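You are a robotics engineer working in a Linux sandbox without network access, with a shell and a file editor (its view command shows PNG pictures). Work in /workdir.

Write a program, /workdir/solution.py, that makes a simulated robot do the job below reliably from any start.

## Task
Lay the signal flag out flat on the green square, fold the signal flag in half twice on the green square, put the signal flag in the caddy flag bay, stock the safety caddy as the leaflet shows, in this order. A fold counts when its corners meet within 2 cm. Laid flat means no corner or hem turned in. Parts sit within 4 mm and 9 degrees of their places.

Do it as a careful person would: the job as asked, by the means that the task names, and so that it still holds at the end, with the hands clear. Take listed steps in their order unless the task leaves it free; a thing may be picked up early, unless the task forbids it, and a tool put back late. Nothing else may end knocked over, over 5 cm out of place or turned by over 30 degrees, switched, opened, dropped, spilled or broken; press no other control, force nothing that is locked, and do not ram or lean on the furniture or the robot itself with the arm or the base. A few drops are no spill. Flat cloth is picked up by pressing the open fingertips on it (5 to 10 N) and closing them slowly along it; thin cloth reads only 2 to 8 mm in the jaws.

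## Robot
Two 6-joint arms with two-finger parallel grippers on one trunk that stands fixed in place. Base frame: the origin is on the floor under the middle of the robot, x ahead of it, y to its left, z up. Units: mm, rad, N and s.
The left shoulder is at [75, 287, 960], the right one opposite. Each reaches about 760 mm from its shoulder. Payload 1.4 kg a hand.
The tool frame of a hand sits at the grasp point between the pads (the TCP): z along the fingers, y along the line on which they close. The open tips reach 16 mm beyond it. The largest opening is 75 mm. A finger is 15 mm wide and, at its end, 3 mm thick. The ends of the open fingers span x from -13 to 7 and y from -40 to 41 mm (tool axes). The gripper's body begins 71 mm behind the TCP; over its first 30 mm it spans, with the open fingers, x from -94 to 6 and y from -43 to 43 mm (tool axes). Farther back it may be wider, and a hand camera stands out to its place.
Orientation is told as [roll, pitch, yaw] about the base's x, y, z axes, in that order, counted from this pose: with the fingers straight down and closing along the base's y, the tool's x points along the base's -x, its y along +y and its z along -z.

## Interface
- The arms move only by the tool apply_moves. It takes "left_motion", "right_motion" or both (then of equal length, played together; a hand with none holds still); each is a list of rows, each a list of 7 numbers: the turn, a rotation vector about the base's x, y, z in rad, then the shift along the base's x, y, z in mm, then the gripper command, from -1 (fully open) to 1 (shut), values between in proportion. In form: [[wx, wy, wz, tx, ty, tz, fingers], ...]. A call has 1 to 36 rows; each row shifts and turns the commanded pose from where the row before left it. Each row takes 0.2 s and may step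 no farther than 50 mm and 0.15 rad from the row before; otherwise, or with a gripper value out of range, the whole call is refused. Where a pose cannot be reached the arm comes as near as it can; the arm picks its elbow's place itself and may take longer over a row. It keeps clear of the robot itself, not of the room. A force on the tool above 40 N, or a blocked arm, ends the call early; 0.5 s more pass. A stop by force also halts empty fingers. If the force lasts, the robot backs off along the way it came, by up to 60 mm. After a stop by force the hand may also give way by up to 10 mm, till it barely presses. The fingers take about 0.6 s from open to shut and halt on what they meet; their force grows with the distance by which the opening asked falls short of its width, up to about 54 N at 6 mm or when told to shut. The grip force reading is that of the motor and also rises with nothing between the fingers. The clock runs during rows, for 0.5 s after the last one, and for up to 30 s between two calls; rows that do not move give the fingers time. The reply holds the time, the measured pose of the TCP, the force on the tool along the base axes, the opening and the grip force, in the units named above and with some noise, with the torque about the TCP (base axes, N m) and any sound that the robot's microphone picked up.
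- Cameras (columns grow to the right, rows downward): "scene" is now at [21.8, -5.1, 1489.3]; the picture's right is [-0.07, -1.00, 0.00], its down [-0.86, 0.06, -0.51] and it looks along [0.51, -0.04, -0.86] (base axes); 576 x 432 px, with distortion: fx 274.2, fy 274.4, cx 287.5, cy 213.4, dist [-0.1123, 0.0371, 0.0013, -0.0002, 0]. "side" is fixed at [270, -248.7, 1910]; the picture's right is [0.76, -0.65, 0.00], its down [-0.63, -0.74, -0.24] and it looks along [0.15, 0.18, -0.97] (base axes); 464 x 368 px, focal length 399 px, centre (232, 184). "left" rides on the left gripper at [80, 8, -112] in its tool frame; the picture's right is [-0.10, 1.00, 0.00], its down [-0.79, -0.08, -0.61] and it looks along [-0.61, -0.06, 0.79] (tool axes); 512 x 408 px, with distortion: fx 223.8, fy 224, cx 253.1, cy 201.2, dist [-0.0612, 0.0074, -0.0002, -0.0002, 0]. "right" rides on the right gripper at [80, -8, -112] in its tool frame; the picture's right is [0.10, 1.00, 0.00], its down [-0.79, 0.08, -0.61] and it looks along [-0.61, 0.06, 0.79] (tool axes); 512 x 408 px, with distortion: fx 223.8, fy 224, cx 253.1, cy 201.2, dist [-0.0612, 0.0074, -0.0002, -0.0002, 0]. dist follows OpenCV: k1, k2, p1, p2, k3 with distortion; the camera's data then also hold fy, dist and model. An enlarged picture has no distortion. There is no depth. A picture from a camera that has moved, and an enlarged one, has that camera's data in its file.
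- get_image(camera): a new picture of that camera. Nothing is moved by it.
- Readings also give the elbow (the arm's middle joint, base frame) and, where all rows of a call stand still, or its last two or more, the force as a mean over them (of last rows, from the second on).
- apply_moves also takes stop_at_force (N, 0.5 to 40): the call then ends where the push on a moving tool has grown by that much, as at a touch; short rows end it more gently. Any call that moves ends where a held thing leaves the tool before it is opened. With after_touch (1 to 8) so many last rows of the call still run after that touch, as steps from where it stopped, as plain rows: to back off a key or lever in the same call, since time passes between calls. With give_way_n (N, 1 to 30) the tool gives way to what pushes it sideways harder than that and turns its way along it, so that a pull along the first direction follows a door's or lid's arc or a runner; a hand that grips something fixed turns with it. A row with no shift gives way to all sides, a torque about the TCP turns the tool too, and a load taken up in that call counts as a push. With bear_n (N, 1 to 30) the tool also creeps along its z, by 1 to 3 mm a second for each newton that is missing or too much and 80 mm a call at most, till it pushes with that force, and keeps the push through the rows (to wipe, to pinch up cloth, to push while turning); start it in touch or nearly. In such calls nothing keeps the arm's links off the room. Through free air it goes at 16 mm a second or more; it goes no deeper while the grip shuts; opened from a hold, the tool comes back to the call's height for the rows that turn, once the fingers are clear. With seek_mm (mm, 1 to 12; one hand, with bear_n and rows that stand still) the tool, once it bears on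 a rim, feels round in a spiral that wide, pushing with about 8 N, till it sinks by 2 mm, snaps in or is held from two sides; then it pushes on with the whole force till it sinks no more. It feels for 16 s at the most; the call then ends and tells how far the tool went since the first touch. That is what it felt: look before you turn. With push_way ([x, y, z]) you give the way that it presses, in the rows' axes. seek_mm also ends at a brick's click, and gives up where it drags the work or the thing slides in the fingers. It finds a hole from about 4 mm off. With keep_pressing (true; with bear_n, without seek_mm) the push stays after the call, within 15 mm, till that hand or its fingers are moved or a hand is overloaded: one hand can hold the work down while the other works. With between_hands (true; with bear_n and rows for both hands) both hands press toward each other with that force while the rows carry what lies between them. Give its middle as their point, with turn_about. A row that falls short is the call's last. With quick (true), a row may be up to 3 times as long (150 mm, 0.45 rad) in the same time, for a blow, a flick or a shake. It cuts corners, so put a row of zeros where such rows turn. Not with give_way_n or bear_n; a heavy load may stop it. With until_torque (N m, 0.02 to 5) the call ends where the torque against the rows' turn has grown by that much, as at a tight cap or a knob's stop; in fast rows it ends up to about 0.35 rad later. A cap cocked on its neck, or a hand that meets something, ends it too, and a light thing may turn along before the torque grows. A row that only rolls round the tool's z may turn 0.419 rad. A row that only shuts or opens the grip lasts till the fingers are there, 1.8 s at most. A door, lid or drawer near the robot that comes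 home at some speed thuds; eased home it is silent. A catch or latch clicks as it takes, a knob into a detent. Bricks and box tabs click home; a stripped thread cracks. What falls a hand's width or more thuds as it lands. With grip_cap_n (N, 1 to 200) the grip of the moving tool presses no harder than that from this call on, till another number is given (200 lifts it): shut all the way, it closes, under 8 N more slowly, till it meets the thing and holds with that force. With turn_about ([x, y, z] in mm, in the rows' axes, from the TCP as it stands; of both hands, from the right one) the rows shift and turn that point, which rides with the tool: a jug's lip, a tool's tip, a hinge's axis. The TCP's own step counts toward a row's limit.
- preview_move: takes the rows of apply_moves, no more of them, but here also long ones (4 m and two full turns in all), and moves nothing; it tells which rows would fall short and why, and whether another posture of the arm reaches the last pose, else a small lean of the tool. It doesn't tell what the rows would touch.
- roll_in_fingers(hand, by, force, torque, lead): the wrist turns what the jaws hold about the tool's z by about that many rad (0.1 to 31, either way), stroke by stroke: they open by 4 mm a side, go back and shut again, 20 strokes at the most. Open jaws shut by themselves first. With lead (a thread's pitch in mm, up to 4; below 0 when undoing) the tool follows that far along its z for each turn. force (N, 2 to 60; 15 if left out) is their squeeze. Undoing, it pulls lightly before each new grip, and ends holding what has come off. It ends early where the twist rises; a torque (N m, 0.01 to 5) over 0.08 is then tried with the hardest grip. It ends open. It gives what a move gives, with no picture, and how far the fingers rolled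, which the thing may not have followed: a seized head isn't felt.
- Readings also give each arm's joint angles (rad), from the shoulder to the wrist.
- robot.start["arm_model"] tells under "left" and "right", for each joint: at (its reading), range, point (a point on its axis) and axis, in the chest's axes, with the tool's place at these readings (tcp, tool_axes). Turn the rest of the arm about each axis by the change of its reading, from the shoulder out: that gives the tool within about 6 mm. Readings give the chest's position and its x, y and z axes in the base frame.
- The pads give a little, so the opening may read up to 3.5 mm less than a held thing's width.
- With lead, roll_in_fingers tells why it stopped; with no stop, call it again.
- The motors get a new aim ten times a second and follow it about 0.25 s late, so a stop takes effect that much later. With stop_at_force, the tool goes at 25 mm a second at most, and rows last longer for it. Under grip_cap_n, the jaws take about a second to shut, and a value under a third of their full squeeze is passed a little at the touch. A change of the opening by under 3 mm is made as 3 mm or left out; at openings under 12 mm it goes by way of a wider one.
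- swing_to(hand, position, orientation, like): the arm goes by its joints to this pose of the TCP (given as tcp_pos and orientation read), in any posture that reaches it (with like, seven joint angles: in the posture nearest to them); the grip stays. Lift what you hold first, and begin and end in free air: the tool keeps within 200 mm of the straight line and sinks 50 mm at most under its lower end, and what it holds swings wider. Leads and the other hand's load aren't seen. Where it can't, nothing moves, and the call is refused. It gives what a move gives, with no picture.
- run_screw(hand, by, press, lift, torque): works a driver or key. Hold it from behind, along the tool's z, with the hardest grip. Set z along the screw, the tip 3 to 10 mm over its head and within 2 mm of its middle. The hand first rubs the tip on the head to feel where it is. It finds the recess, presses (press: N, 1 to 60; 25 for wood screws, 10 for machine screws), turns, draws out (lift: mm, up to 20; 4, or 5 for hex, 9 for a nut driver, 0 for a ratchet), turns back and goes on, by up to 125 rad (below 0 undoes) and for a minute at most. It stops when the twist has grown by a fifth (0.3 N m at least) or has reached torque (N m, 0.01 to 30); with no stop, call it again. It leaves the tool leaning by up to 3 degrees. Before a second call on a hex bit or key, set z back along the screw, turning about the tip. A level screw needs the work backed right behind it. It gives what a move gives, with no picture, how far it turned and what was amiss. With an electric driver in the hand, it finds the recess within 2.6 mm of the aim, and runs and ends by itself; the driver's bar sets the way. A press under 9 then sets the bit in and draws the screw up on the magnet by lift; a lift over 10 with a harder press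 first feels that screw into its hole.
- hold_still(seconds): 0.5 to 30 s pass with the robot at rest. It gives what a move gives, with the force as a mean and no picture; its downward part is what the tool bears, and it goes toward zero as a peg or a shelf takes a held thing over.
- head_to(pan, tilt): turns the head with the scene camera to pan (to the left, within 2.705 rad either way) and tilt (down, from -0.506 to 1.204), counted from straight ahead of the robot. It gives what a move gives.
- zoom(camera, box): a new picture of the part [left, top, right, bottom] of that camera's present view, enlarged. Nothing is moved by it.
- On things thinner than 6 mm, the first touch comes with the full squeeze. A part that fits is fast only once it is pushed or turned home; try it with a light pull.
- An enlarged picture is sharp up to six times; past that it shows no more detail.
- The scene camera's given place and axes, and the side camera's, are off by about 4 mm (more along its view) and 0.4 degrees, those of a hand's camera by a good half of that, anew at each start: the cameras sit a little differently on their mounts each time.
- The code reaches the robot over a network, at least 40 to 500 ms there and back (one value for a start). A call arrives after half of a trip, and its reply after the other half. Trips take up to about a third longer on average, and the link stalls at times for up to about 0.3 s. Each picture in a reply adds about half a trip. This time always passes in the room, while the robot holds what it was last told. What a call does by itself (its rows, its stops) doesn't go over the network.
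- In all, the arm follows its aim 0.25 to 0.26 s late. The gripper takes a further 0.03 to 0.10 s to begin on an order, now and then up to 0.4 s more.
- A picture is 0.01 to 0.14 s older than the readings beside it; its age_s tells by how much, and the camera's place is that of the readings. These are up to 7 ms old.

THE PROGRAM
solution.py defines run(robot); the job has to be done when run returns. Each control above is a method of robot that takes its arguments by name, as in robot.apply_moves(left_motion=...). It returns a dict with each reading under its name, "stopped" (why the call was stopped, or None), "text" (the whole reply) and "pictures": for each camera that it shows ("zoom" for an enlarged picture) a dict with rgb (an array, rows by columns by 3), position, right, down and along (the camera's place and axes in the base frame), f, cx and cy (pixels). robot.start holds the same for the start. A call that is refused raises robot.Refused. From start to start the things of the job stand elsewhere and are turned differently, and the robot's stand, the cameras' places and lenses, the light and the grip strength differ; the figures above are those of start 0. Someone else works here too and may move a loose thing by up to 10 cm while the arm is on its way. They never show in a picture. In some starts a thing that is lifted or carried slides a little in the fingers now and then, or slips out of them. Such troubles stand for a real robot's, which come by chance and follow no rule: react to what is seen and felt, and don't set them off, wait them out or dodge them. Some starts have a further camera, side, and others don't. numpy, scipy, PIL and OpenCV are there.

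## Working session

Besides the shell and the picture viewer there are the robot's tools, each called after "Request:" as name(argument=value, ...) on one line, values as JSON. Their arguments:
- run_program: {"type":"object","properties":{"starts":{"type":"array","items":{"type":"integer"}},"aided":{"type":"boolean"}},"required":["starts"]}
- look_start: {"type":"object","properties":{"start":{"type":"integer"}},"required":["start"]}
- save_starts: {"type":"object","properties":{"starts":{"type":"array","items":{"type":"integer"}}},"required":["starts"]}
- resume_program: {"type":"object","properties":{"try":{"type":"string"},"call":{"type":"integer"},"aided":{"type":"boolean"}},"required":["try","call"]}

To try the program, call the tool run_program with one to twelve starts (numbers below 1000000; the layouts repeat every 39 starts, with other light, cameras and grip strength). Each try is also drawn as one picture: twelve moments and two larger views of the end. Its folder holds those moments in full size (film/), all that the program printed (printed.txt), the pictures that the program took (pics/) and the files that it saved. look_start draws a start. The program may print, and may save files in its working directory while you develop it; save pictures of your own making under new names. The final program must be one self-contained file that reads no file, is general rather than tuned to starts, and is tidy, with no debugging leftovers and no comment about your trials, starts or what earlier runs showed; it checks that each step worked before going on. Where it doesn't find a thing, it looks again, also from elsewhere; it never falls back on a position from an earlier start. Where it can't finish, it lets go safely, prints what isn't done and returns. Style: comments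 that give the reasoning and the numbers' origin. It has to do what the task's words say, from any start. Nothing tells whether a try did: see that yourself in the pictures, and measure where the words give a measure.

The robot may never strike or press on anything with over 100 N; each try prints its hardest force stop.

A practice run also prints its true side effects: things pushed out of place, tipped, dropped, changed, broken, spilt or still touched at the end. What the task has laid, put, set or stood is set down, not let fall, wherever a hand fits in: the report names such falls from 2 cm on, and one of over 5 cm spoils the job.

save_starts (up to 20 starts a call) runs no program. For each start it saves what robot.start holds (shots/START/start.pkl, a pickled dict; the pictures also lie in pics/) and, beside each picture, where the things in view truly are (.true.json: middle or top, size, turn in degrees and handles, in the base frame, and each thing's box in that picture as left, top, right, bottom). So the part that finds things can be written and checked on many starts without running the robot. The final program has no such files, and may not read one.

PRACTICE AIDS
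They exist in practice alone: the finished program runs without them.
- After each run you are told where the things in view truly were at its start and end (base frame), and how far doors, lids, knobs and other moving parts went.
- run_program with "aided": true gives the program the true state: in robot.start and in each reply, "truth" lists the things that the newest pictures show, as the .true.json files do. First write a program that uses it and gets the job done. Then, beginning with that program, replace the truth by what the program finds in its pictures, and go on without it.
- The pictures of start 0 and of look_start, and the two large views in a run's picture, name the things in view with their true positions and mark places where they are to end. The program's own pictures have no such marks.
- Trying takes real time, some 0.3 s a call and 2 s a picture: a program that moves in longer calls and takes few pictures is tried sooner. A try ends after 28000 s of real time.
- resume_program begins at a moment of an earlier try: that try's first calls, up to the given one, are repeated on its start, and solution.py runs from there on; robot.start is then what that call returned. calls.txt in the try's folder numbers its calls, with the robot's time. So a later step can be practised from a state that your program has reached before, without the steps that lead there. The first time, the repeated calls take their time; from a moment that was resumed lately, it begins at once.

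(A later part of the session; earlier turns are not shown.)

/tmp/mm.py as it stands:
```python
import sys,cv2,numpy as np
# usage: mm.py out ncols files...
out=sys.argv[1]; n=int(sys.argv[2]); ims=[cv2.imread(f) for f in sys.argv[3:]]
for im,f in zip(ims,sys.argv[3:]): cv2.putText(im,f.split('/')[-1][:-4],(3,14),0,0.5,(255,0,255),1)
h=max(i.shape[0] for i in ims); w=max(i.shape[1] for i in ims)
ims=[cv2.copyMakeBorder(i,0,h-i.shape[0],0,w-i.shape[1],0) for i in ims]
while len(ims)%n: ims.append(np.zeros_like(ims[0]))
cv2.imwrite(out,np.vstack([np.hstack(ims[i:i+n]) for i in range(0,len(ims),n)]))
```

View /workdir/v/m.png

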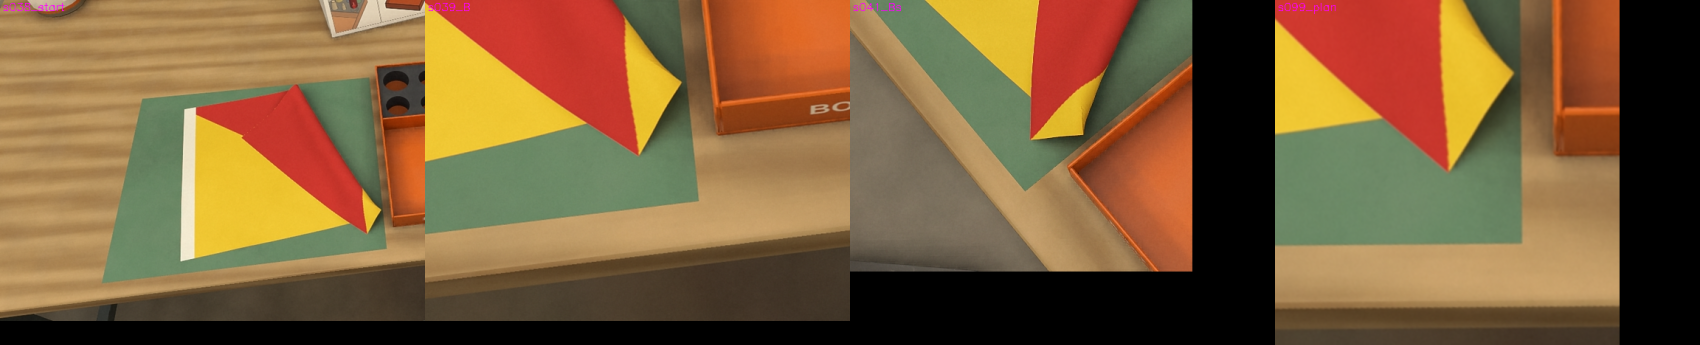

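```bash
cd /workdir; ls; wc -l src/* dev/* tools/*; cat src/00_head.py src/10_geometry.py
```

```text
__pycache__
dev
pics
runs
shots
solution.py
src
start0
tools
v
   37 src/00_head.py
  280 src/10_geometry.py
  274 src/20_arm.py
  170 src/30_bench.py
   26 dev/base.py
   21 dev/cam0.py
   19 dev/cloth.py
   59 dev/devhead.py
   32 dev/e1.py
   27 dev/e2.py
   12 dev/e3.py
   13 dev/e4.py
    5 dev/e5.py
   39 dev/kin0.py
   92 dev/pnp0.py
    3 tools/b.sh
    4 tools/last.sh
    8 tools/mm.py
 1121 total
"""Flatten and fold the signal flag, stow it, and stock the safety caddy."""
import copy
import math

import cv2
import numpy as np
from scipy import ndimage
from scipy.optimize import least_squares
from scipy.spatial.transform import Rotation

# ---------------------------------------------------------------------------
# The things of the job. Lengths are in mm and were measured in enlarged
# pictures. Where the things stand is always found anew.
# ---------------------------------------------------------------------------
TABLE = 740.0                    # height of the bench top
SQUARE = (360.0, 440.0)          # green square: depth, width
# The caddy's own x points from the flag bay to the foam, its y to the left.
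CADDY = (320.0, 234.0)
RIM, FOAM, FLOOR = 40.0, 34.0, 4.0   # heights over the bench
BAY_MIDDLE, BAY = (-63.0, 0.0), (184.0, 224.0)
HOLES = {                        # x, y, radius; who goes where is the leaflet's "from above"
    "signal horn": (122.2, 80.0, 24.5),
    "flashlight": (122.2, 18.0, 18.5),
    "spare plug tube": (122.2, -36.1, 14.5),
    "shear pin tube": (122.2, -86.1, 12.5),
    "large bung": (63.2, 83.0, 21.5),
    "medium bung": (63.2, 24.0, 16.5),
    "small bung": (63.2, -26.1, 11.5),
    "patch tub": (63.2, -82.1, 20.0),
}
UP = np.array([0.0, 0.0, 1.0])


class Failed(Exception):
    """A step did not work and cannot be mended."""


# ---------------------------------------------------------------------------
# Geometry and cameras
# ---------------------------------------------------------------------------
def turn(vector):
    """Rotation matrix of a rotation vector."""
    return cv2.Rodrigues(np.asarray(vector, float))[0]


def turn_of(matrix):
    """Rotation vector of a rotation matrix."""
    return Rotation.from_matrix(matrix).as_rotvec()


def unit(v):
    v = np.asarray(v, float)
    return v / (np.linalg.norm(v, axis=-1, keepdims=True) + 1e-12)


def length(v):
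    return float(np.linalg.norm(v))


def wrap(angle, period=2 * math.pi):
    return (angle + period / 2) % period - period / 2


def heading(v):
    return math.atan2(v[1], v[0])


def toward(angle):
    return np.array([math.cos(angle), math.sin(angle)])


def at_height(xy, height):
    """The 3D point(s) at this height over the bench."""
    xy = np.asarray(xy, float)[..., :2]
    return np.concatenate([xy, np.full(xy.shape[:-1] + (1,), TABLE + height)], -1)


def placed(pose, xy):
    """Where points of a thing lie whose pose on the bench is (x, y, yaw)."""
    c, s = math.cos(pose[2]), math.sin(pose[2])
    return np.asarray(xy, float) @ np.array([[c, s], [-s, c]]) + pose[:2]


def local(pose, xy):
    """The inverse of placed()."""
    c, s = math.cos(pose[2]), math.sin(pose[2])
    return (np.asarray(xy, float)[..., :2] - pose[:2]) @ np.array([[c, -s], [s, c]])


def box_corners(size, margin=0.0):
    """Corners of a rectangle, anticlockwise from the far left one."""
    return np.array([[1, 1], [-1, 1], [-1, -1], [1, -1]]) * (np.array(size) / 2 + margin)


WOOD, ORANGE, GREEN, DARK, RED, YELLOW, PALE, BLUE = range(1, 9)


def colour_classes(rgb):
    """Class of each pixel. Hue (degrees) keeps the things apart in any light:
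    red 1-8, orange 17-23, wood 30-41, yellow 44-56, green 84-146, blue about 218."""
    smooth = cv2.GaussianBlur(rgb, (0, 0), 0.9).astype(np.float32) / 255
    hue, sat, val = cv2.split(cv2.cvtColor(smooth, cv2.COLOR_RGB2HSV))
    hue = np.where(hue > 330, hue - 360, hue)
    classes = np.zeros(hue.shape, np.uint8)
    classes[(sat < 0.32) & (val < 0.42)] = DARK
    classes[val < 0.13] = DARK
    classes[(sat < 0.3) & (val >= 0.42)] = PALE
    lit = val > 0.18
    classes[lit & (hue > 26) & (hue < 46) & (sat >= 0.32) & (sat < 0.7)] = WOOD
    classes[lit & (hue > 12) & (hue <= 26) & (sat > 0.55)] = ORANGE
    classes[lit & (hue <= 12) & (sat > 0.5)] = RED
    classes[lit & (hue > 36) & (hue < 64) & (sat > np.interp(hue, [40, 46], [0.7, 0.52]))] = YELLOW
    classes[(val > 0.22) & (hue > 68) & (hue < 175) & (sat > 0.12) & (classes != PALE)] = GREEN
    classes[(hue > 68) & (hue < 175) & (sat > 0.12) & (val >= 0.42) & (val < 0.78)] = GREEN
    classes[lit & (hue > 200) & (hue < 245) & (sat > 0.35)] = BLUE
    return classes


def sample(image, uv, smooth=True):
    """Values of an image at pixel positions of any shape; 0 outside it."""
    flat = np.clip(uv, -1e4, 1e4).reshape(-1, 2).astype(np.float32)
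    count = len(flat)
    flat = np.vstack([flat, np.zeros((-count % 256 + 256, 2), np.float32)])  # remap wants a 2D block
    out = cv2.remap(image, flat.reshape(-1, 256, 2), None,
                    cv2.INTER_LINEAR if smooth else cv2.INTER_NEAREST)
    return out.reshape(len(flat), -1)[:count].reshape(uv.shape[:-1] + image.shape[2:])


class View:
    """A picture with its camera: place p and axes R (columns right, down, along)."""

    def __init__(self, picture):
        self.rgb = np.ascontiguousarray(picture["rgb"])
        self.p = np.array(picture["position"], float)
        axes = np.array([picture["right"], picture["down"], picture["along"]], float).T
        self.R = Rotation.from_matrix(axes).as_matrix()
        self.f = np.array([picture["f"], picture.get("fy", picture["f"])], float)
        self.centre = np.array([picture["cx"], picture["cy"]], float)
        self.dist = np.array(picture.get("dist", np.zeros(5)), float)
        self.size = np.array(self.rgb.shape[1::-1])
        self.classes = colour_classes(self.rgb)
        self.smooth = cv2.GaussianBlur(self.rgb.astype(np.float32), (0, 0), 0.7)

    def at(self, p, R):
        """The same picture, taken to be from another pose."""
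        view = copy.copy(self)
        view.p, view.R = p, R
        return view

    def nudged(self, step):
        """The same picture, its camera turned by step[:3] and shifted by step[3:6]."""
        return self.at(self.p + step[3:6], turn(step[:3]) @ self.R)

    def project(self, points):
        q = (np.asarray(points, float) - self.p) @ self.R
        # Points far off the axis are kept out there: the lens model folds them back.
        depth = np.maximum(q[..., 2], 0.5 * np.hypot(q[..., 0], q[..., 1]) + 1e-6)
        x, y = q[..., 0] / depth, q[..., 1] / depth
        k1, k2, p1, p2, k3 = self.dist
        r = x * x + y * y
        bent = np.stack([x * k + 2 * p1 * x * y + p2 * (r + 2 * x * x),
                         y * k + p1 * (r + 2 * y * y) + 2 * p2 * x * y], -1)
        return bent * self.f + self.centre

    def inside(self, uv, border=0):
        return np.all((uv >= border) & (uv <= self.size - 1 - border), -1)

    def hide(self, polygon):
        """Take a polygon (pixels) out of all measurements."""
        cv2.fillPoly(self.classes, [np.round(np.clip(polygon, -1e4, 1e4)).astype(np.int32)], 0)


class Plan:
    """A picture redrawn as a map of the level plane at some height; rows run along x."""

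    def __init__(self, view, low, high, height, step):
        self.low, self.step = np.array(low, float), step
        self.xy = np.stack(np.meshgrid(np.arange(low[0], high[0], step),
                                       np.arange(low[1], high[1], step), indexing="ij"), -1)
        uv = view.project(at_height(self.xy, height))
        self.rgb = sample(view.smooth, uv)
        self.classes = sample(view.classes, uv, smooth=False)

    def mask(self, *classes):
        return np.isin(self.classes, classes)

    def best_match(self, layers, yaws, reach):
        """The pose (x, y, yaw) and score at which a pattern fits best.
        Each layer is a mask with a function that weighs the pattern's own points."""
        ticks = np.arange(-round(reach / self.step), round(reach / self.step) + 1) * self.step
        grid = np.stack(np.meshgrid(ticks, ticks, indexing="ij"), -1)
        best = (None, -np.inf)
        for yaw in yaws:
            own = local(np.array([0, 0, yaw]), grid)
            score = sum(cv2.filter2D(mask.astype(np.float32), -1, weigh(own).astype(np.float32),
                                     borderType=cv2.BORDER_CONSTANT) for mask, weigh in layers)
            cell = np.unravel_index(score.argmax(), score.shape)
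            if score[cell] * self.step ** 2 > best[1]:
                best = (np.array([*self.xy[cell], yaw]), score[cell] * self.step ** 2)
        return best


def within(own, size, margin=0.0, middle=(0.0, 0.0)):
    """Which points lie in a rectangle."""
    return np.all(np.abs(own - middle) <= np.array(size) / 2 + margin, -1)


# ---------------------------------------------------------------------------
# Fitting outlines to pictures
# ---------------------------------------------------------------------------
class Outline:
    """Points on edges. Each has the edge's direction, the way out of the thing, and
    the colour classes to be met inside and outside (as bit sets)."""

    def __init__(self, points, along, out, inner, outer):
        self.points = np.asarray(points, float)
        self.along, self.out = (np.broadcast_to(v, self.points.shape) for v in (along, out))
        self.inner, self.outer = (
            np.full(len(points), sum(1 << c for c in classes)) for classes in (inner, outer))

    def __add__(self, other):
        both = copy.copy(self)
        for name, value in vars(self).items():
            setattr(both, name, np.concatenate([value, getattr(other, name)]))
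        return both

    def __radd__(self, zero):
        return self


def straight_edge(a, b, inner, outer, count=56):
    """A level edge from a to b with the thing on its left."""
    share = (np.arange(1, count) / count)[:, None]
    along = unit(b - a)
    return Outline(a + share * (b - a), along, np.cross(along, UP), inner, outer)


def square_outline(pose):
    corners = at_height(placed(pose, box_corners(SQUARE)), 0)
    return sum(straight_edge(corners[i - 1], corners[i], [GREEN], [WOOD]) for i in range(4))


def caddy_outline(pose, eye):
    """The rims of the holes, and the caddy's outline as it shows from the eye."""
    angles = np.arange(32) * math.pi / 16
    out = np.c_[np.cos(angles), np.sin(angles), 0 * angles]
    edges = [Outline(at_height(placed(pose, hole[:2]), FOAM) + hole[2] * out, np.cross(UP, out),
                     out, [DARK, ORANGE], [DARK]) for hole in HOLES.values()]
    corners = placed(pose, box_corners(CADDY))
    for i in range(4):
        a, b = corners[i - 1], corners[i]
        # A wall that faces the eye ends at its foot, any other at its rim.
        faces_eye = np.dot([b[1] - a[1], a[0] - b[0]], eye[:2] - a) > 0
        height = 0 if faces_eye else RIM
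        edges.append(straight_edge(at_height(a, height), at_height(b, height), [ORANGE], [WOOD, GREEN]))
    return sum(edges)


def find_edges(view, outline, reach):
    """Look up to reach pixels across each outline point for the edge that it stands for.
    Gives which were found, where (pixels), and the edges' outward normals."""
    uv = view.project(outline.points)
    along = unit(view.project(outline.points + 0.5 * outline.along) - uv)
    normal = np.c_[along[:, 1], -along[:, 0]]
    outward = view.project(outline.points + 0.5 * outline.out) - uv
    normal *= np.where((normal * outward).sum(1) < 0, -1, 1)[:, None]
    offsets = np.arange(-reach - 4, reach + 4.01, 0.5)
    probes = uv[:, None] + normal[:, None] * offsets[:, None]
    profile = sum(sample(view.smooth, probes + k * along[:, None]) for k in (-1.5, 0, 1.5)) / 3
    slope = 2 * np.linalg.norm(ndimage.gaussian_filter1d(profile, 1.5, axis=1, order=1), axis=2)
    bits = 1 << sample(view.classes, probes, smooth=False).astype(int)
    # The colours are read 3 px (6 probes) to either side, clear of the blur.
    right_colours = ((np.roll(bits, 6, 1) & outline.inner[:, None] > 0)
                     & (np.roll(bits, -6, 1) & outline.outer[:, None] > 0))
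    peak = (slope > np.roll(slope, 1, 1)) & (slope >= np.roll(slope, -1, 1)) & (slope > 3.5)
    # Grain makes slopes of up to about 3 levels a pixel; from 12 on an edge is beyond doubt.
    merit = np.where(peak & right_colours & (np.abs(offsets) <= reach),
                     np.minimum(slope, 12) * np.exp(-(offsets / reach) ** 2), 0)
    best = np.clip(merit.argmax(1), 1, len(offsets) - 2)
    a, b, c = (slope[np.arange(len(uv)), best + k] for k in (-1, 0, 1))
    offset = offsets[best] + np.clip(0.25 * (a - c) / np.minimum(a - 2 * b + c, -1e-6), -0.5, 0.5)
    spot = uv + normal * offset[:, None]
    return (merit.max(1) > 0) & view.inside(spot, 4), spot, normal


class Fit:
    """Fits numbers x so that outlines meet the edges in their pictures.
    scene(x) gives a list of (view, outline); spread tells how far from start x may be."""

    PIXEL_NOISE = 0.6   # three times the scatter, as neighbouring points err alike

    def __init__(self, scene, start, spread, reaches=(12, 8, 5, 3, 2)):
        start, spread = np.array(start, float), np.array(spread, float)
        self.x = start
        for reach in reaches:
            edges = [find_edges(view, outline, reach) for view, outline in scene(self.x)]

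            def misses(x):
                return np.concatenate([
                    ((view.project(outline.points[found]) - spot[found]) * normal[found]).sum(1)
                    for (view, outline), (found, spot, normal) in zip(scene(x), edges)])

            for _ in range(3):   # Gauss-Newton; Cauchy weights shut out false edges
                self.miss = misses(self.x)
                slopes = np.array([(misses(self.x + step) - self.miss) * 1e3
                                   for step in np.diag(spread) * 1e-3]).reshape(len(start), -1).T
                weight = 1 / (1 + (self.miss / (0.25 * reach)) ** 2) / self.PIXEL_NOISE ** 2
                firmness = slopes.T @ (slopes * weight[:, None])
                pull = slopes.T @ (weight * self.miss) + (self.x - start) / spread
                self.x = self.x - spread * np.linalg.solve(firmness + np.eye(len(start)), pull)
        self.information = firmness / np.outer(spread, spread)
        self.doubt = spread * np.sqrt(np.diag(np.linalg.inv(firmness + np.eye(len(start)))))
        self.found = np.concatenate([found for found, _, _ in edges])
        self.agreeing = int((np.abs(self.miss) < 1.0).sum())
```

```bash
cd /workdir; cat src/20_arm.py
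```

```text
# ---------------------------------------------------------------------------
# The arms
# ---------------------------------------------------------------------------
# Links and joint ranges as robot.start["arm_model"] gives them. The angles used here are
# azimuth, shoulder, elbow, wrist pitch, wrist roll and spin, all 0 with the upper arm
# upright, the forearm level and the fingers straight down.
ARM_BASE = {"left": np.array([60.0, 300.0, 960.0]), "right": np.array([60.0, -300.0, 960.0])}
LINKS = np.array([[20.0, 0, 0], [0, 0, 264.0], [245.0, 0, 60.0], [0, 0, -74.0], [-44.0, 0, -166.3]])
JOINT_LOW = np.array([-2.5, -1.536, -1.33, -3.107, -1.536, -2.059])   # -1.33: elbow straight
JOINT_HIGH = np.array([2.5, 2.059, 1.483, -0.035, 1.536, 2.059])
FINGERS_DOWN = np.diag([-1.0, 1.0, -1.0])
FULL_GAP = 75.0
TIP_IN_TOOL = np.array([-3.0, 0.0, 16.0])     # midway between the fingertips


def tool_axes(yaw, tilt=0.0, spin=0.0):
    """Fingers down, leaned forward by tilt along the heading yaw, and spun about their axis."""
    return turn([0, 0, yaw]) @ turn([0, -tilt, 0]) @ turn([0, 0, spin]) @ FINGERS_DOWN


def chain(side, q):
    """Places of shoulder, elbow, the two wrist joints and the TCP, and the tool's axes."""
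    turns = [[0, 0, q[0]], [0, q[1], 0], [0, q[2], 0], [0, q[3], 0]]
    p, R, points = ARM_BASE[side], np.eye(3), []
    for step, link in zip([*map(turn, turns), turn([q[4], 0, 0]) @ turn([0, 0, q[5]])], LINKS):
        R = R @ step
        p = p + R @ link
        points.append(p)
    return np.array(points), R @ FINGERS_DOWN


def joint_angles(side, p, R):
    """Elbow-up angles for a TCP pose; the elbow is left straight where it is out of reach."""
    wrist = p - R @ FINGERS_DOWN @ LINKS[4] - ARM_BASE[side]
    azimuth = heading(wrist)
    m = turn([0, 0, -azimuth]) @ R @ FINGERS_DOWN
    pitch, roll = math.atan2(m[0, 2], m[2, 2]), -math.asin(np.clip(m[1, 2], -1, 1))
    spin = math.atan2(m[1, 0], m[1, 1])
    out = math.hypot(*wrist[:2]) - LINKS[0, 0] - LINKS[3, 2] * math.sin(pitch)
    rise = wrist[2] - LINKS[3, 2] * math.cos(pitch)
    upper, fore, span = LINKS[1, 2], length(LINKS[2]), math.hypot(out, rise)
    at_shoulder = math.acos(np.clip((upper ** 2 + span ** 2 - fore ** 2) / (2 * upper * span), -1, 1))
    at_elbow = math.acos(np.clip((upper ** 2 + fore ** 2 - span ** 2) / (2 * upper * fore), -1, 1))
    shoulder = math.atan2(out, rise) - at_shoulder
    elbow = math.pi / 2 + math.atan2(LINKS[2, 2], LINKS[2, 0]) - at_elbow
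    return np.array([azimuth, shoulder, elbow, pitch - shoulder - elbow, roll, spin])


class Calibration:
    """How the true pose of a hand differs from its reading, learnt from its camera.

    The 21 numbers: zero errors of the six joints, sag of the three that bear weight, and a
    turn and shift each at the tool and at the arm's base."""

    SPREAD = np.r_[[0.015] * 3, [0.06] * 3, [0.002, 0.003, 0.012],
                   [0.015] * 3, [5.0] * 3, [0.006] * 3, [18.0] * 3]
    # Play in the joints: how well a pose repeats (rad, mm).
    PLAY = np.r_[[0.003] * 3, [0.8] * 3]

    def __init__(self, side):
        self.side, self.x, self.sightings = side, np.zeros(21), []

    def posture(self, p, R):
        """What the model needs of a reading: joint angles, levers of the weight, pose."""
        q = joint_angles(self.side, p, R)
        points, axes = chain(self.side, q)
        out = (points - points[0])[:, :2] @ toward(q[0]) / 100
        hand = 0.7 * out[3] + 0.3 * out[4]      # about where the hand's weight acts
        levers = np.array([1.1 * out[1] + 0.6 * out[2] + 1.5 * hand,
                           0.6 * (out[2] - out[1]) + 1.5 * (hand - out[1]), 1.5 * (hand - out[2])])
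        return q, levers, p - points[4], R @ axes.T

    def predict(self, x, posture):
        q, levers, rest_p, rest_R = posture
        points, R = chain(self.side, q + x[:6] + np.r_[0, x[6:9] * levers, 0, 0])
        p, R = points[4] + rest_p + R @ x[12:15], rest_R @ R @ turn(x[9:12])
        base, lean = ARM_BASE[self.side], turn(x[15:18])
        return base + lean @ (p - base) + x[18:], lean @ R

    def true(self, p, R):
        return self.predict(self.x, self.posture(p, R))

    def reading(self, p, R):
        """The reading at which the hand truly has this pose."""
        read_p, read_R = p, R
        for _ in range(4):
            got_p, got_R = self.true(read_p, read_R)
            read_p, read_R = read_p + p - got_p, R @ got_R.T @ read_R
        return read_p, read_R

    def learn(self, read, true, information):
        """Add a sighting: the reading, the true pose, and how firmly the picture fixed that
        pose (information matrix of a turn about the TCP and a shift)."""
        softened = information - information @ np.linalg.solve(
            information + np.diag(self.PLAY ** -2), information)
        values, vectors = np.linalg.eigh(softened)
        weights = (vectors * np.sqrt(np.maximum(values, 0))).T
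        self.sightings = self.sightings[-59:] + [(self.posture(*read), true, weights)]

        def misses(scaled):
            rows = [scaled]
            for posture, (true_p, true_R), weights in self.sightings:
                p, R = self.predict(scaled * self.SPREAD, posture)
                rows.append(weights @ np.r_[cv2.Rodrigues(R @ true_R.T)[0].ravel(), p - true_p])
            return np.concatenate(rows)

        self.x = self.SPREAD * least_squares(misses, self.x / self.SPREAD, loss="soft_l1",
                                             f_scale=2.5, max_nfev=6).x


class Arm:
    """One arm. Poses passed in and out are true poses; readings stay inside."""

    def __init__(self, robot, side):
        self.robot, self.side = robot, side
        self.calibration = Calibration(side)
        self.note(robot.start)
        self.aim = self.read            # the commanded pose, which rows go on from
        self.opening = self.gap
        self.lens = View(robot.start["pictures"][side])
        self.mount = self.read[1].T @ (self.lens.p - self.read[0]), self.read[1].T @ self.lens.R

    def note(self, reply):
        def value(name):
            return np.array(reply[f"{self.side}_{name}"], float)

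        axes = Rotation.from_euler("xyz", value("orientation")).as_matrix() @ FINGERS_DOWN
        self.read = value("tcp_pos"), axes
        self.gap, self.force = float(value("finger_gap")), value("wrist_force")
        self.torque = value("ft_torque")
        if f"{self.side}_mean force" in reply:
            self.force = value("mean force")

    @property
    def pose(self):
        return self.calibration.true(*self.read)

    @property
    def aimed(self):
        return self.calibration.true(*self.aim)

    def azimuth(self, p):
        return heading(p[:2] - ARM_BASE[self.side][:2])

    def slack(self, p, R):
        """How far (rad) the joints stay from their limits at a pose; not over 0 if out of reach."""
        q = joint_angles(self.side, *self.calibration.reading(p, R))
        room = np.minimum(q - JOINT_LOW, JOINT_HIGH - q)
        # A straightening elbow loses reach and stiffness long before its limit.
        return float(min(room.min(), 0.3 * (q[2] - JOINT_LOW[2])))

    def leaned(self, p, R, pivot=TIP_IN_TOOL, slack=0.1):
        """The pose itself if it is well in reach. Else the tool leans forward about a point
        of its own, just far enough: that brings the wrist nearer and unbends it."""
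        azimuth = self.azimuth(p)
        axis = np.array([math.sin(azimuth), -math.cos(azimuth), 0])
        best = (-np.inf, p, R)
        for angle in np.radians(np.arange(0, 80, 1.5)):
            axes = turn(axis * angle) @ R
            spot = p + (R - axes) @ pivot
            room = self.slack(spot, axes)
            if room > best[0]:
                best = (room, spot, axes)
            if room > slack:
                break
        return best[1:]

    def rows(self, poses, openings):
        """Rows that take the commanded pose through these readings."""
        rows = []
        for (p, R), opening in zip(poses, openings):
            fingers = float(np.clip(1 - 2 * opening / FULL_GAP, -1, 1))
            rows.append([*map(float, turn_of(R @ self.aim[1].T)), *map(float, p - self.aim[0]), fingers])
            self.aim, self.opening = (p, R), opening
        return rows

    def play(self, poses, openings=None, **options):
        return play({self: (poses, openings or [self.opening] * len(poses))}, **options)

    def follow(self, way, opening=None, **options):
        return follow({self: way}, openings=None if opening is None else {self: opening}, **options)

    def go(self, p, R, **options):
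        return self.follow([(np.asarray(p, float), R)], **options)

    def shift(self, by, step=10.0, rest=0, **options):
        """Shift the command in a straight line."""
        count = max(1, math.ceil(length(by) / step))
        poses = [(self.aim[0] + np.asarray(by, float) * k / count, self.aim[1]) for k in range(1, count + 1)]
        return self.play(poses + poses[-1:] * rest, **options)

    def fingers(self, opening, rows=4, rest=2, **options):
        openings = list(np.linspace(self.opening, opening, rows + 1)[1:]) + [opening] * rest
        return self.play([self.aim] * len(openings), openings, **options)

    def rest(self, seconds=0.5):
        self.note(self.robot.hold_still(seconds=seconds))

    @property
    def tip(self):
        p, R = self.pose
        return p + R @ TIP_IN_TOOL

    def resume_from_reading(self):
        """In free air, after a call that moved the command by itself."""
        self.aim = self.read[0], self.aim[1]

    def settle(self, p, R, tolerance=1.5, tries=3):
        """Friction leaves the hand up to 4 mm from its command: steer that out."""
        goal_p, goal_R = self.calibration.reading(np.asarray(p, float), R)
        for _ in range(tries):
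            off, twist = goal_p - self.read[0], turn_of(goal_R @ self.read[1].T)
            if length(off) < tolerance and length(twist) < 0.02:
                break
            off, twist = off * min(1, 15 / (length(off) + 1e-9)), np.clip(twist, -0.05, 0.05)
            self.play([(self.aim[0] + 0.8 * off, turn(0.6 * twist) @ self.aim[1])] * 3)

    def camera_pose(self, p, R):
        return p + R @ self.mount[0], R @ self.mount[1]

    def hand_pose(self, view):
        R = view.R @ self.mount[1].T
        return view.p - R @ self.mount[0], R


def play(plans, **options):
    """Run arms through readings and openings, row by row. Gives why they stopped early, or None."""
    robot = next(iter(plans)).robot
    for first in range(0, len(next(iter(plans.values()))[0]), 36):
        part = slice(first, first + 36)
        motions = {f"{arm.side}_motion": arm.rows(poses[part], openings[part])
                   for arm, (poses, openings) in plans.items()}
        reply = robot.apply_moves(**motions, **options)
        why = reply["stopped"] or ("out of reach" if "out of reach" in reply["text"] else None)
        for arm, (poses, _) in plans.items():
            arm.note(reply)
            if why:
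                # The command now lies about as far along the rows as the tool got.
                _, R = min(poses[part], key=lambda pose: length(pose[0] - arm.read[0]))
                arm.aim = arm.read[0], R if length(turn_of(R @ arm.read[1].T)) < 0.04 else arm.read[1]
        if why:
            LOG("STOPPED", why)
            return why
    return None


def between(a, b, share):
    """The pose at a share of the straight way from pose a to pose b."""
    return a[0] + (b[0] - a[0]) * share, turn(turn_of(b[1] @ a[1].T) * share) @ a[1]


def follow(ways, step=40.0, openings=None, rest=0, **options):
    """Take arms together through equally many true poses, at most step mm a row, leaning a
    tool where it would be out of reach; then stand still for some rows."""
    def divide(a, b, step):
        # A row may turn 0.15 rad; slow moves turn more slowly too.
        count = max(max(length(b[arm][0] - a[arm][0]) / step,
                        length(turn_of(b[arm][1] @ a[arm][1].T)) / min(0.14, step / 120)) for arm in a)
        count = max(1, math.ceil(count))
        return [{arm: between(a[arm], b[arm], k / count) for arm in a} for k in range(1, count + 1)]

    at, last, rows = {arm: arm.aimed for arm in ways}, {arm: arm.aim for arm in ways}, []
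    for poses in zip(*ways.values()):
        goal = dict(zip(ways, poses))
        for row in divide(at, goal, step):
            readings = {arm: arm.calibration.reading(*arm.leaned(*row[arm], slack=0.07)) for arm in ways}
            rows += divide(last, readings, min(49.0, 1.5 * step))
            last = readings
        at = goal
    rows += rows[-1:] * rest
    return play({arm: ([row[arm] for row in rows], [(openings or {}).get(arm, arm.opening)] * len(rows))
                 for arm in ways}, **options)
```

```bash
cd /workdir; cat src/30_bench.py dev/devhead.py dev/cloth.py; cat tools/b.sh tools/last.sh
```

```text
# ---------------------------------------------------------------------------
# The bench as the cameras show it
# ---------------------------------------------------------------------------
# What the gripper hides from its own camera at any opening, as (right, down) over depth.
GRIPPER_IN_VIEW = np.array([[-0.36, -0.2], [0.36, -0.2], [0.95, 0.35], [0.95, 1.2], [-0.95, 1.2], [-0.95, 0.35]])


class Bench:
    """Knows where the green square and the caddy are, and takes calibrated pictures."""

    def __init__(self, robot):
        self.robot = robot
        self.left, self.right = Arm(robot, "left"), Arm(robot, "right")
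        self.head_error = np.zeros(6)
        self.square = self.caddy = self.head = None

    def park(self, arm):
        """Lift a hand and take it to the side, out of the head camera's view of the bench."""
        side = 1 if arm.side == "left" else -1
        p, R = arm.aimed
        spot = np.array([150.0, side * 600.0, TABLE + 240])
        lifted = np.array([p[0], p[1], max(p[2], TABLE + 200)])
        # An arc round the arm's base keeps it clear of its own shoulder.
        base = ARM_BASE[arm.side][:2]
        start, end = arm.azimuth(p), arm.azimuth(spot)
        way = [(lifted, R)]
        for share in (0.4, 0.7, 1.0):
            azimuth = start + share * (end - start)
            out = (1 - share) * length(p[:2] - base) + share * length(spot[:2] - base)
            xy = at_height(base + out * toward(azimuth), 240)
            way.append((xy, tool_axes(azimuth, 0.25 + max(0, out - 400) / 450)))
        arm.follow(way, step=48)

    def overview(self):
        self.head = View(self.robot.get_image(camera="scene")["pictures"]["scene"])
        return self.head.nudged(self.head_error)

    def enlarge(self, camera, wide, points):
        """An enlarged picture of the part of a camera's wide view that holds the points."""
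        uv = wide.project(np.reshape(points, (-1, 3)))
        half = np.minimum(np.maximum(np.ptp(uv, axis=0) / 2 + 4, 24), wide.size / 2)
        middle = np.clip((uv.min(0) + uv.max(0)) / 2, half, wide.size - half)
        box = [int(v) for v in (*(middle - half), *(middle + half))]
        return View(self.robot.zoom(camera=camera, box=box)["pictures"]["zoom"])

    def close_up(self, points):
        """An enlarged picture of these points from the head, its pose corrected."""
        return self.enlarge("scene", self.head.nudged(self.head_error), points).nudged(self.head_error)

    @staticmethod
    def spot_square(view):
        plan = Plan(view, (100, -800), (900, 800), 0, 5.0)
        green, wood = plan.mask(GREEN), plan.mask(WOOD)
        pose, score = plan.best_match(
            [(green, lambda own: 2.0 * within(own, SQUARE) - within(own, SQUARE, 40)),
             (wood, lambda own: -1.0 * within(own, SQUARE))], np.radians(np.arange(-88, 92, 2)), 330)
        # The flag hides up to three quarters of it.
        return pose if score > 0.12 * np.prod(SQUARE) else None

    @staticmethod
    def spot_caddy(view):
        plan = Plan(view, (100, -800), (900, 800), FOAM, 5.0)
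        foam_size, foam_middle = (122, 224), (95, 0)

        def rim(own):
            return within(own, CADDY, 2) & ~within(own, foam_size, 0, foam_middle)

        pose, score = plan.best_match(
            [(plan.mask(ORANGE), lambda own: 1.0 * rim(own)),
             (plan.mask(DARK), lambda own: 1.0 * within(own, foam_size, 0, foam_middle)),
             (plan.mask(WOOD, GREEN), lambda own: -1.0 * within(own, CADDY))],
            np.radians(np.arange(-180, 180, 3)), 210)
        return pose if score > 0.3 * np.prod(CADDY) else None

    def survey(self):
        """Find square and caddy. Their known sizes on the level bench also show how the head
        camera sits on its mount (off by about 4 mm and 0.4 degrees)."""
        for pan, tilt in ((-0.12, 1.0), (0.25, 0.95), (-0.45, 0.95), (0.0, 0.75)):
            self.robot.head_to(pan=pan, tilt=tilt)
            self.left.rest()
            wide = self.overview()
            square, caddy = self.spot_square(wide), self.spot_caddy(wide)
            if square is None or caddy is None:
                continue
            of_square = self.close_up(at_height(placed(square, box_corners(SQUARE, 25)), 0))
            of_caddy = self.close_up(at_height(placed(caddy, box_corners(CADDY, 30)), 20))

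            def scene(x):
                return [(of_square.nudged(x), square_outline(x[6:9])),
                        (of_caddy.nudged(x), caddy_outline(x[9:], wide.p))]

            fit = Fit(scene, np.r_[np.zeros(6), square, caddy],
                      np.r_[[0.007] * 3, [4.0] * 3, [30, 30, 0.1] * 2], reaches=(20, 14, 9, 5, 3, 2))
            if fit.agreeing > 300:
                self.head_error, self.square, self.caddy = fit.x[:6], fit.x[6:9], fit.x[9:]
                return
        raise Failed("the green square and the caddy were not found")

    def hand_view(self, arm, points=None):
        """A picture from a hand, enlarged if points are given, posed by the calibration.
        Also gives the hand's reading at that moment."""
        if points is None:
            view = View(self.robot.get_image(camera=arm.side)["pictures"][arm.side])
        else:
            wide = arm.lens.at(*arm.camera_pose(*arm.pose))
            view = self.enlarge(arm.side, wide, points)
        read = arm.hand_pose(view)
        return view.at(*arm.camera_pose(*arm.calibration.true(*read))), read

    def rough_turn(self, view):
        """Before any calibration a hand is off by up to 7 degrees. Try turns of its camera
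        until the colours on and round square and caddy fall into place."""
        grid = np.stack(np.meshgrid(np.arange(-240, 241, 12.0), np.arange(-240, 241, 12.0)), -1).reshape(-1, 2)
        patches = [(self.caddy, within(grid, BAY, -4, BAY_MIDDLE), FOAM, ORANGE),
                   (self.caddy, within(grid, (110, 215), 0, (95, 0)), FOAM, DARK),
                   (self.caddy, within(grid, (20, 234), 0, (180, 0)), RIM, WOOD),
                   (self.square, within(grid, SQUARE, -4) & ~within(grid, SQUARE, -30), 0, GREEN),
                   (self.square, within(grid, SQUARE, 30) & ~within(grid, SQUARE, 4), 0, WOOD)]
        points = np.vstack([at_height(placed(pose, grid[part]), height) for pose, part, height, _ in patches])
        wanted = np.concatenate([np.full(part.sum(), colour) for _, part, _, colour in patches])

        def score(twist):
            seen = sample(view.classes, view.nudged(np.r_[twist, 0, 0, 0]).project(points), smooth=False)
            return (seen == wanted).sum() - 3 * ((seen != wanted) & np.isin(seen, (WOOD, ORANGE, GREEN))).sum()

        best = np.zeros(3)
        for spacing in np.radians([2.0, 0.7]):
            ticks = spacing * np.arange(-4, 5)
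            best = max(best + np.stack(np.meshgrid(ticks, ticks, ticks), -1).reshape(-1, 3), key=score)
        return view.nudged(np.r_[best, 0, 0, 0])

    def sight(self, arm, rough=False):
        """Measure a hand's true pose against square and caddy and teach its calibration."""
        view, read = self.hand_view(arm)
        view.hide(GRIPPER_IN_VIEW * view.f + view.centre)
        if rough:
            view = self.rough_turn(view)
        outline = square_outline(self.square) + caddy_outline(self.caddy, view.p)
        tcp = arm.hand_pose(view)[0]

        def posed(x):
            return view.at(tcp + turn(x[:3]) @ (view.p - tcp) + x[3:], turn(x[:3]) @ view.R)

        spread = np.r_[[0.04] * 3, [15.0] * 3] * (1 if rough else 0.4)
        fit = Fit(lambda x: [(posed(x), outline)], np.zeros(6), spread,
                  reaches=(14, 10, 7, 5, 3, 2) if rough else (8, 5, 3, 2))
        good = fit.agreeing > max(120 if rough else 50, 0.75 * fit.found.sum())
        LOG("sight", arm.side, tcp, fit.agreeing, fit.found.sum(), np.degrees(fit.x[:3]), fit.x[3:], fit.doubt[3:])
        if good:
            arm.calibration.learn(read, arm.hand_pose(posed(fit.x)), fit.information)
        return good

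    def least_tilt(self, arm, p, spin=0.0, slack=0.12):
        """The most upright tool axes with which an arm reaches a point."""
        for tilt in np.radians(np.arange(0, 61, 5)):
            R = tool_axes(arm.azimuth(p), tilt, spin)
            if arm.slack(p, R) > slack:
                break
        return R

    def calibrate(self, arm, stations):
        """Sight the bench from stations (xy, height, spin) until the arm knows its errors."""
        for xy, height, spin in stations:
            p = at_height(xy, height)
            arm.go(p, self.least_tilt(arm, p, spin), step=48, rest=4)
            self.sight(arm, rough=len(arm.calibration.sightings) < 3)
        if len(arm.calibration.sightings) < 3:
            raise Failed(f"the {arm.side} hand's camera could not make out the bench")


import pickle, time, os
np.set_printoptions(precision=2,suppress=True,linewidth=190)
T0=time.time()
_log=open('log.txt','w')
class Counted:
    def __init__(s,robot,n=0): s.r=robot; s.n=n; s.start=robot.start; s.Refused=robot.Refused; s.last=None; s.truth={}; s.trace=open('trace.txt','w'); global ROBOT; ROBOT=s
    def __getattr__(s,k):
        f=getattr(s.r,k)
        def call(**a):
            s.n+=1; r=f(**a); s.last=r
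            for t in r.get('truth',[]) or []: s.truth[t['name']]=t
            if 'clock' in r:
                for h in ('left','right'):
                    if h+'_motion' in a or a.get('hand')==h: print(s.n,r['clock'],h,len(a.get(h+'_motion',[])),{x:y for x,y in a.items() if 'motion' not in x},r[h+'_tcp_pos'],r[h+'_orientation'],r[h+'_wrist_force'],r[h+'_ft_torque'],r[h+'_finger_gap'],r[h+'_grip_force'],r['stopped'],[l for l in r['text'].split('\n') if 'sound' in l or 'hear' in l or 'short' in l],file=s.trace,flush=True)
            return r
        return call
ROBOT=None
def LOG(*a): print('%4.0f #%d'%(time.time()-T0,ROBOT.n if ROBOT else 0),*[round(float(x),2) if isinstance(x,(float,np.floating)) else x for x in a],file=_log,flush=True)
def _flat(o):
    if isinstance(o,(list,tuple)): return type(o)(_flat(x) for x in o)
    if isinstance(o,dict): return {k:_flat(v) for k,v in o.items()}
    if isinstance(o,Counted): return {'__robot__':1}
    if type(o).__name__ in globals() and hasattr(o,'__dict__'): return {'__cls__':type(o).__name__,'d':_flat(vars(o))}
    return o
def _unflat(o):
    if isinstance(o,(list,tuple)): return type(o)(_unflat(x) for x in o)
    if isinstance(o,dict):
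        if '__robot__' in o: return ROBOT
        if '__cls__' in o:
            x=object.__new__(globals()[o['__cls__']]); vars(x).update(_unflat(o['d'])); return x
        return {k:_unflat(v) for k,v in o.items()}
    return o
def mark(b,tag=''):
    pickle.dump(_flat(b),open('state_%d.pkl'%ROBOT.n,'wb')); LOG('MARK',tag)
def restore(robot,run,n):
    Counted(robot,n); return _unflat(pickle.load(open('/workdir/runs/%s/state_%d.pkl'%(run,n),'rb')))
def snap(b,pts,tag):
    v=b.close_up(pts); cv2.imwrite('s%03d_%s.png'%(ROBOT.n,tag),v.rgb[:,:,::-1]); t=ROBOT.truth.get('signal flag')
    if t: LOG('snap',tag,t['own_corners'],t['top_z'],t['lies_open'])
    return v
def snap_sq(b,tag): return snap(b,np.vstack([at_height(placed(b.square,box_corners(SQUARE,40)),h) for h in (0,120)]),tag)
def snap_at(b,p,tag,r=70): return snap(b,np.array(p)+r*np.array([[1,1,0],[-1,-1,0],[1,-1,0],[-1,1,0]]),tag)
def snap_hand(b,arm,tag):
    v=b.enlarge(arm.side,arm.lens.at(*arm.camera_pose(*arm.pose)),arm.pose[0]+np.array([[-45,-75,-10],[-45,75,-10],[30,0,20]])@(arm.pose[1]@FINGERS_DOWN).T); cv2.imwrite('s%03d_%s.png'%(ROBOT.n,tag),v.rgb[:,:,::-1])
def snap_side(b,p,tag,r=120):
    v=b.enlarge('side',View(ROBOT.r.get_image(camera='side')['pictures']['side']),np.array(p)+r*np.array([[1,1,0],[-1,-1,0],[1,-1,0],[-1,1,0]])); ROBOT.n+=1; cv2.imwrite('s%03d_%s.png'%(ROBOT.n,tag),v.rgb[:,:,::-1])
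def world(b,p):
    "true base-frame point -> the program's frame"
    t=ROBOT.truth['green square']['top']
    return placed(b.square,np.array(p,float)[...,:2]-t[:2])
def start_up(robot):
    b=Bench(Counted(robot)); L,R=b.left,b.right
    b.park(L); b.park(R); b.survey()
    G=lambda x,y:placed(b.square,(x,y))
    b.calibrate(L,[(G(-60,-100),230,0),(G(30,-220),200,0),(G(-150,-200),150,.6),(G(-150,130),160,-.7),(G(60,-150),130,-.3),(G(-40,-330),150,0),(G(-100,0),220,0)])
    b.park(L); C=lambda x,y:placed(b.caddy,(x,y))
    b.calibrate(R,[(C(-60,-60),260,0),(C(40,-100),220,.6),(C(-100,0),160,-.6),(C(60,30),170,0),(C(-60,200),170,0),(C(-140,120),150,.5),(C(20,0),130,0)])
    b.park(R)
    return b
def level_axes(arm,xy,closing,slack=.12,prefer=0):
    best=None
    for tilt in sorted(np.radians(np.arange(-45,46,5)),key=lambda t:abs(t-prefer)):
        for yaw in sorted((wrap(closing-math.pi/2),wrap(closing+math.pi/2)),key=lambda y:abs(wrap(y-arm.azimuth(xy)))):
            R=tool_axes(yaw,tilt)
            if arm.slack(tcp_for(at_height(xy,0),R),R)>slack and arm.slack(tcp_for(at_height(xy,60),R),R)>.03: return R
def tcp_for(tip,R): return tip-R@TIP_IN_TOOL
def tip_of(arm):
    p,R=arm.pose; return p+R@TIP_IN_TOOL
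def pinch(b,arm,xy,R,opening=60,force=7,h=0,rows=10,pics=True):
    arm.go(tcp_for(at_height(xy,70),R),R,opening=opening)
    p=tcp_for(at_height(xy,h+14),R); arm.go(p,R,step=20,rest=3); arm.settle(p,R,tolerance=2.5)
    arm.shift([0,0,-15-h],step=5)
    arm.play([arm.aim]*6,bear_n=force,push_way=[0,0,-1]); LOG('down',tip_of(arm),arm.force,arm.torque)
    if pics: snap_hand(b,arm,'down')
    arm.fingers(0,rows=rows,rest=2,bear_n=force,push_way=[0,0,-1]); LOG('shut',tip_of(arm),arm.force,arm.gap)
    if pics: snap_hand(b,arm,'shut')
    s=arm.shift([0,0,35],step=6,rest=2); arm.resume_from_reading(); LOG('up',tip_of(arm),arm.force,arm.gap,s)
    if pics: snap_hand(b,arm,'up'); snap_at(b,tip_of(arm),'up',110)
#!/bin/bash
# build a development solution: modules + the given experiment
cd /workdir; cat src/[0-8]*.py dev/devhead.py "$@" > solution.py; python3 -m py_compile solution.py
#!/bin/bash
cd /workdir; d=$(ls -d runs/* | tail -1); echo $d; grep -v ' sight ' $d/log.txt | cut -c1-220; python3 tools/mm.py v/m.png ${1:-4} $d/s[0-9]*.png; python3 -c "
import cv2
im=cv2.imread('v/m.png'); k=min(1,1700/im.shape[1]); cv2.imwrite('v/m.png',cv2.resize(im,None,fx=k,fy=k,interpolation=cv2.INTER_AREA))"
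```

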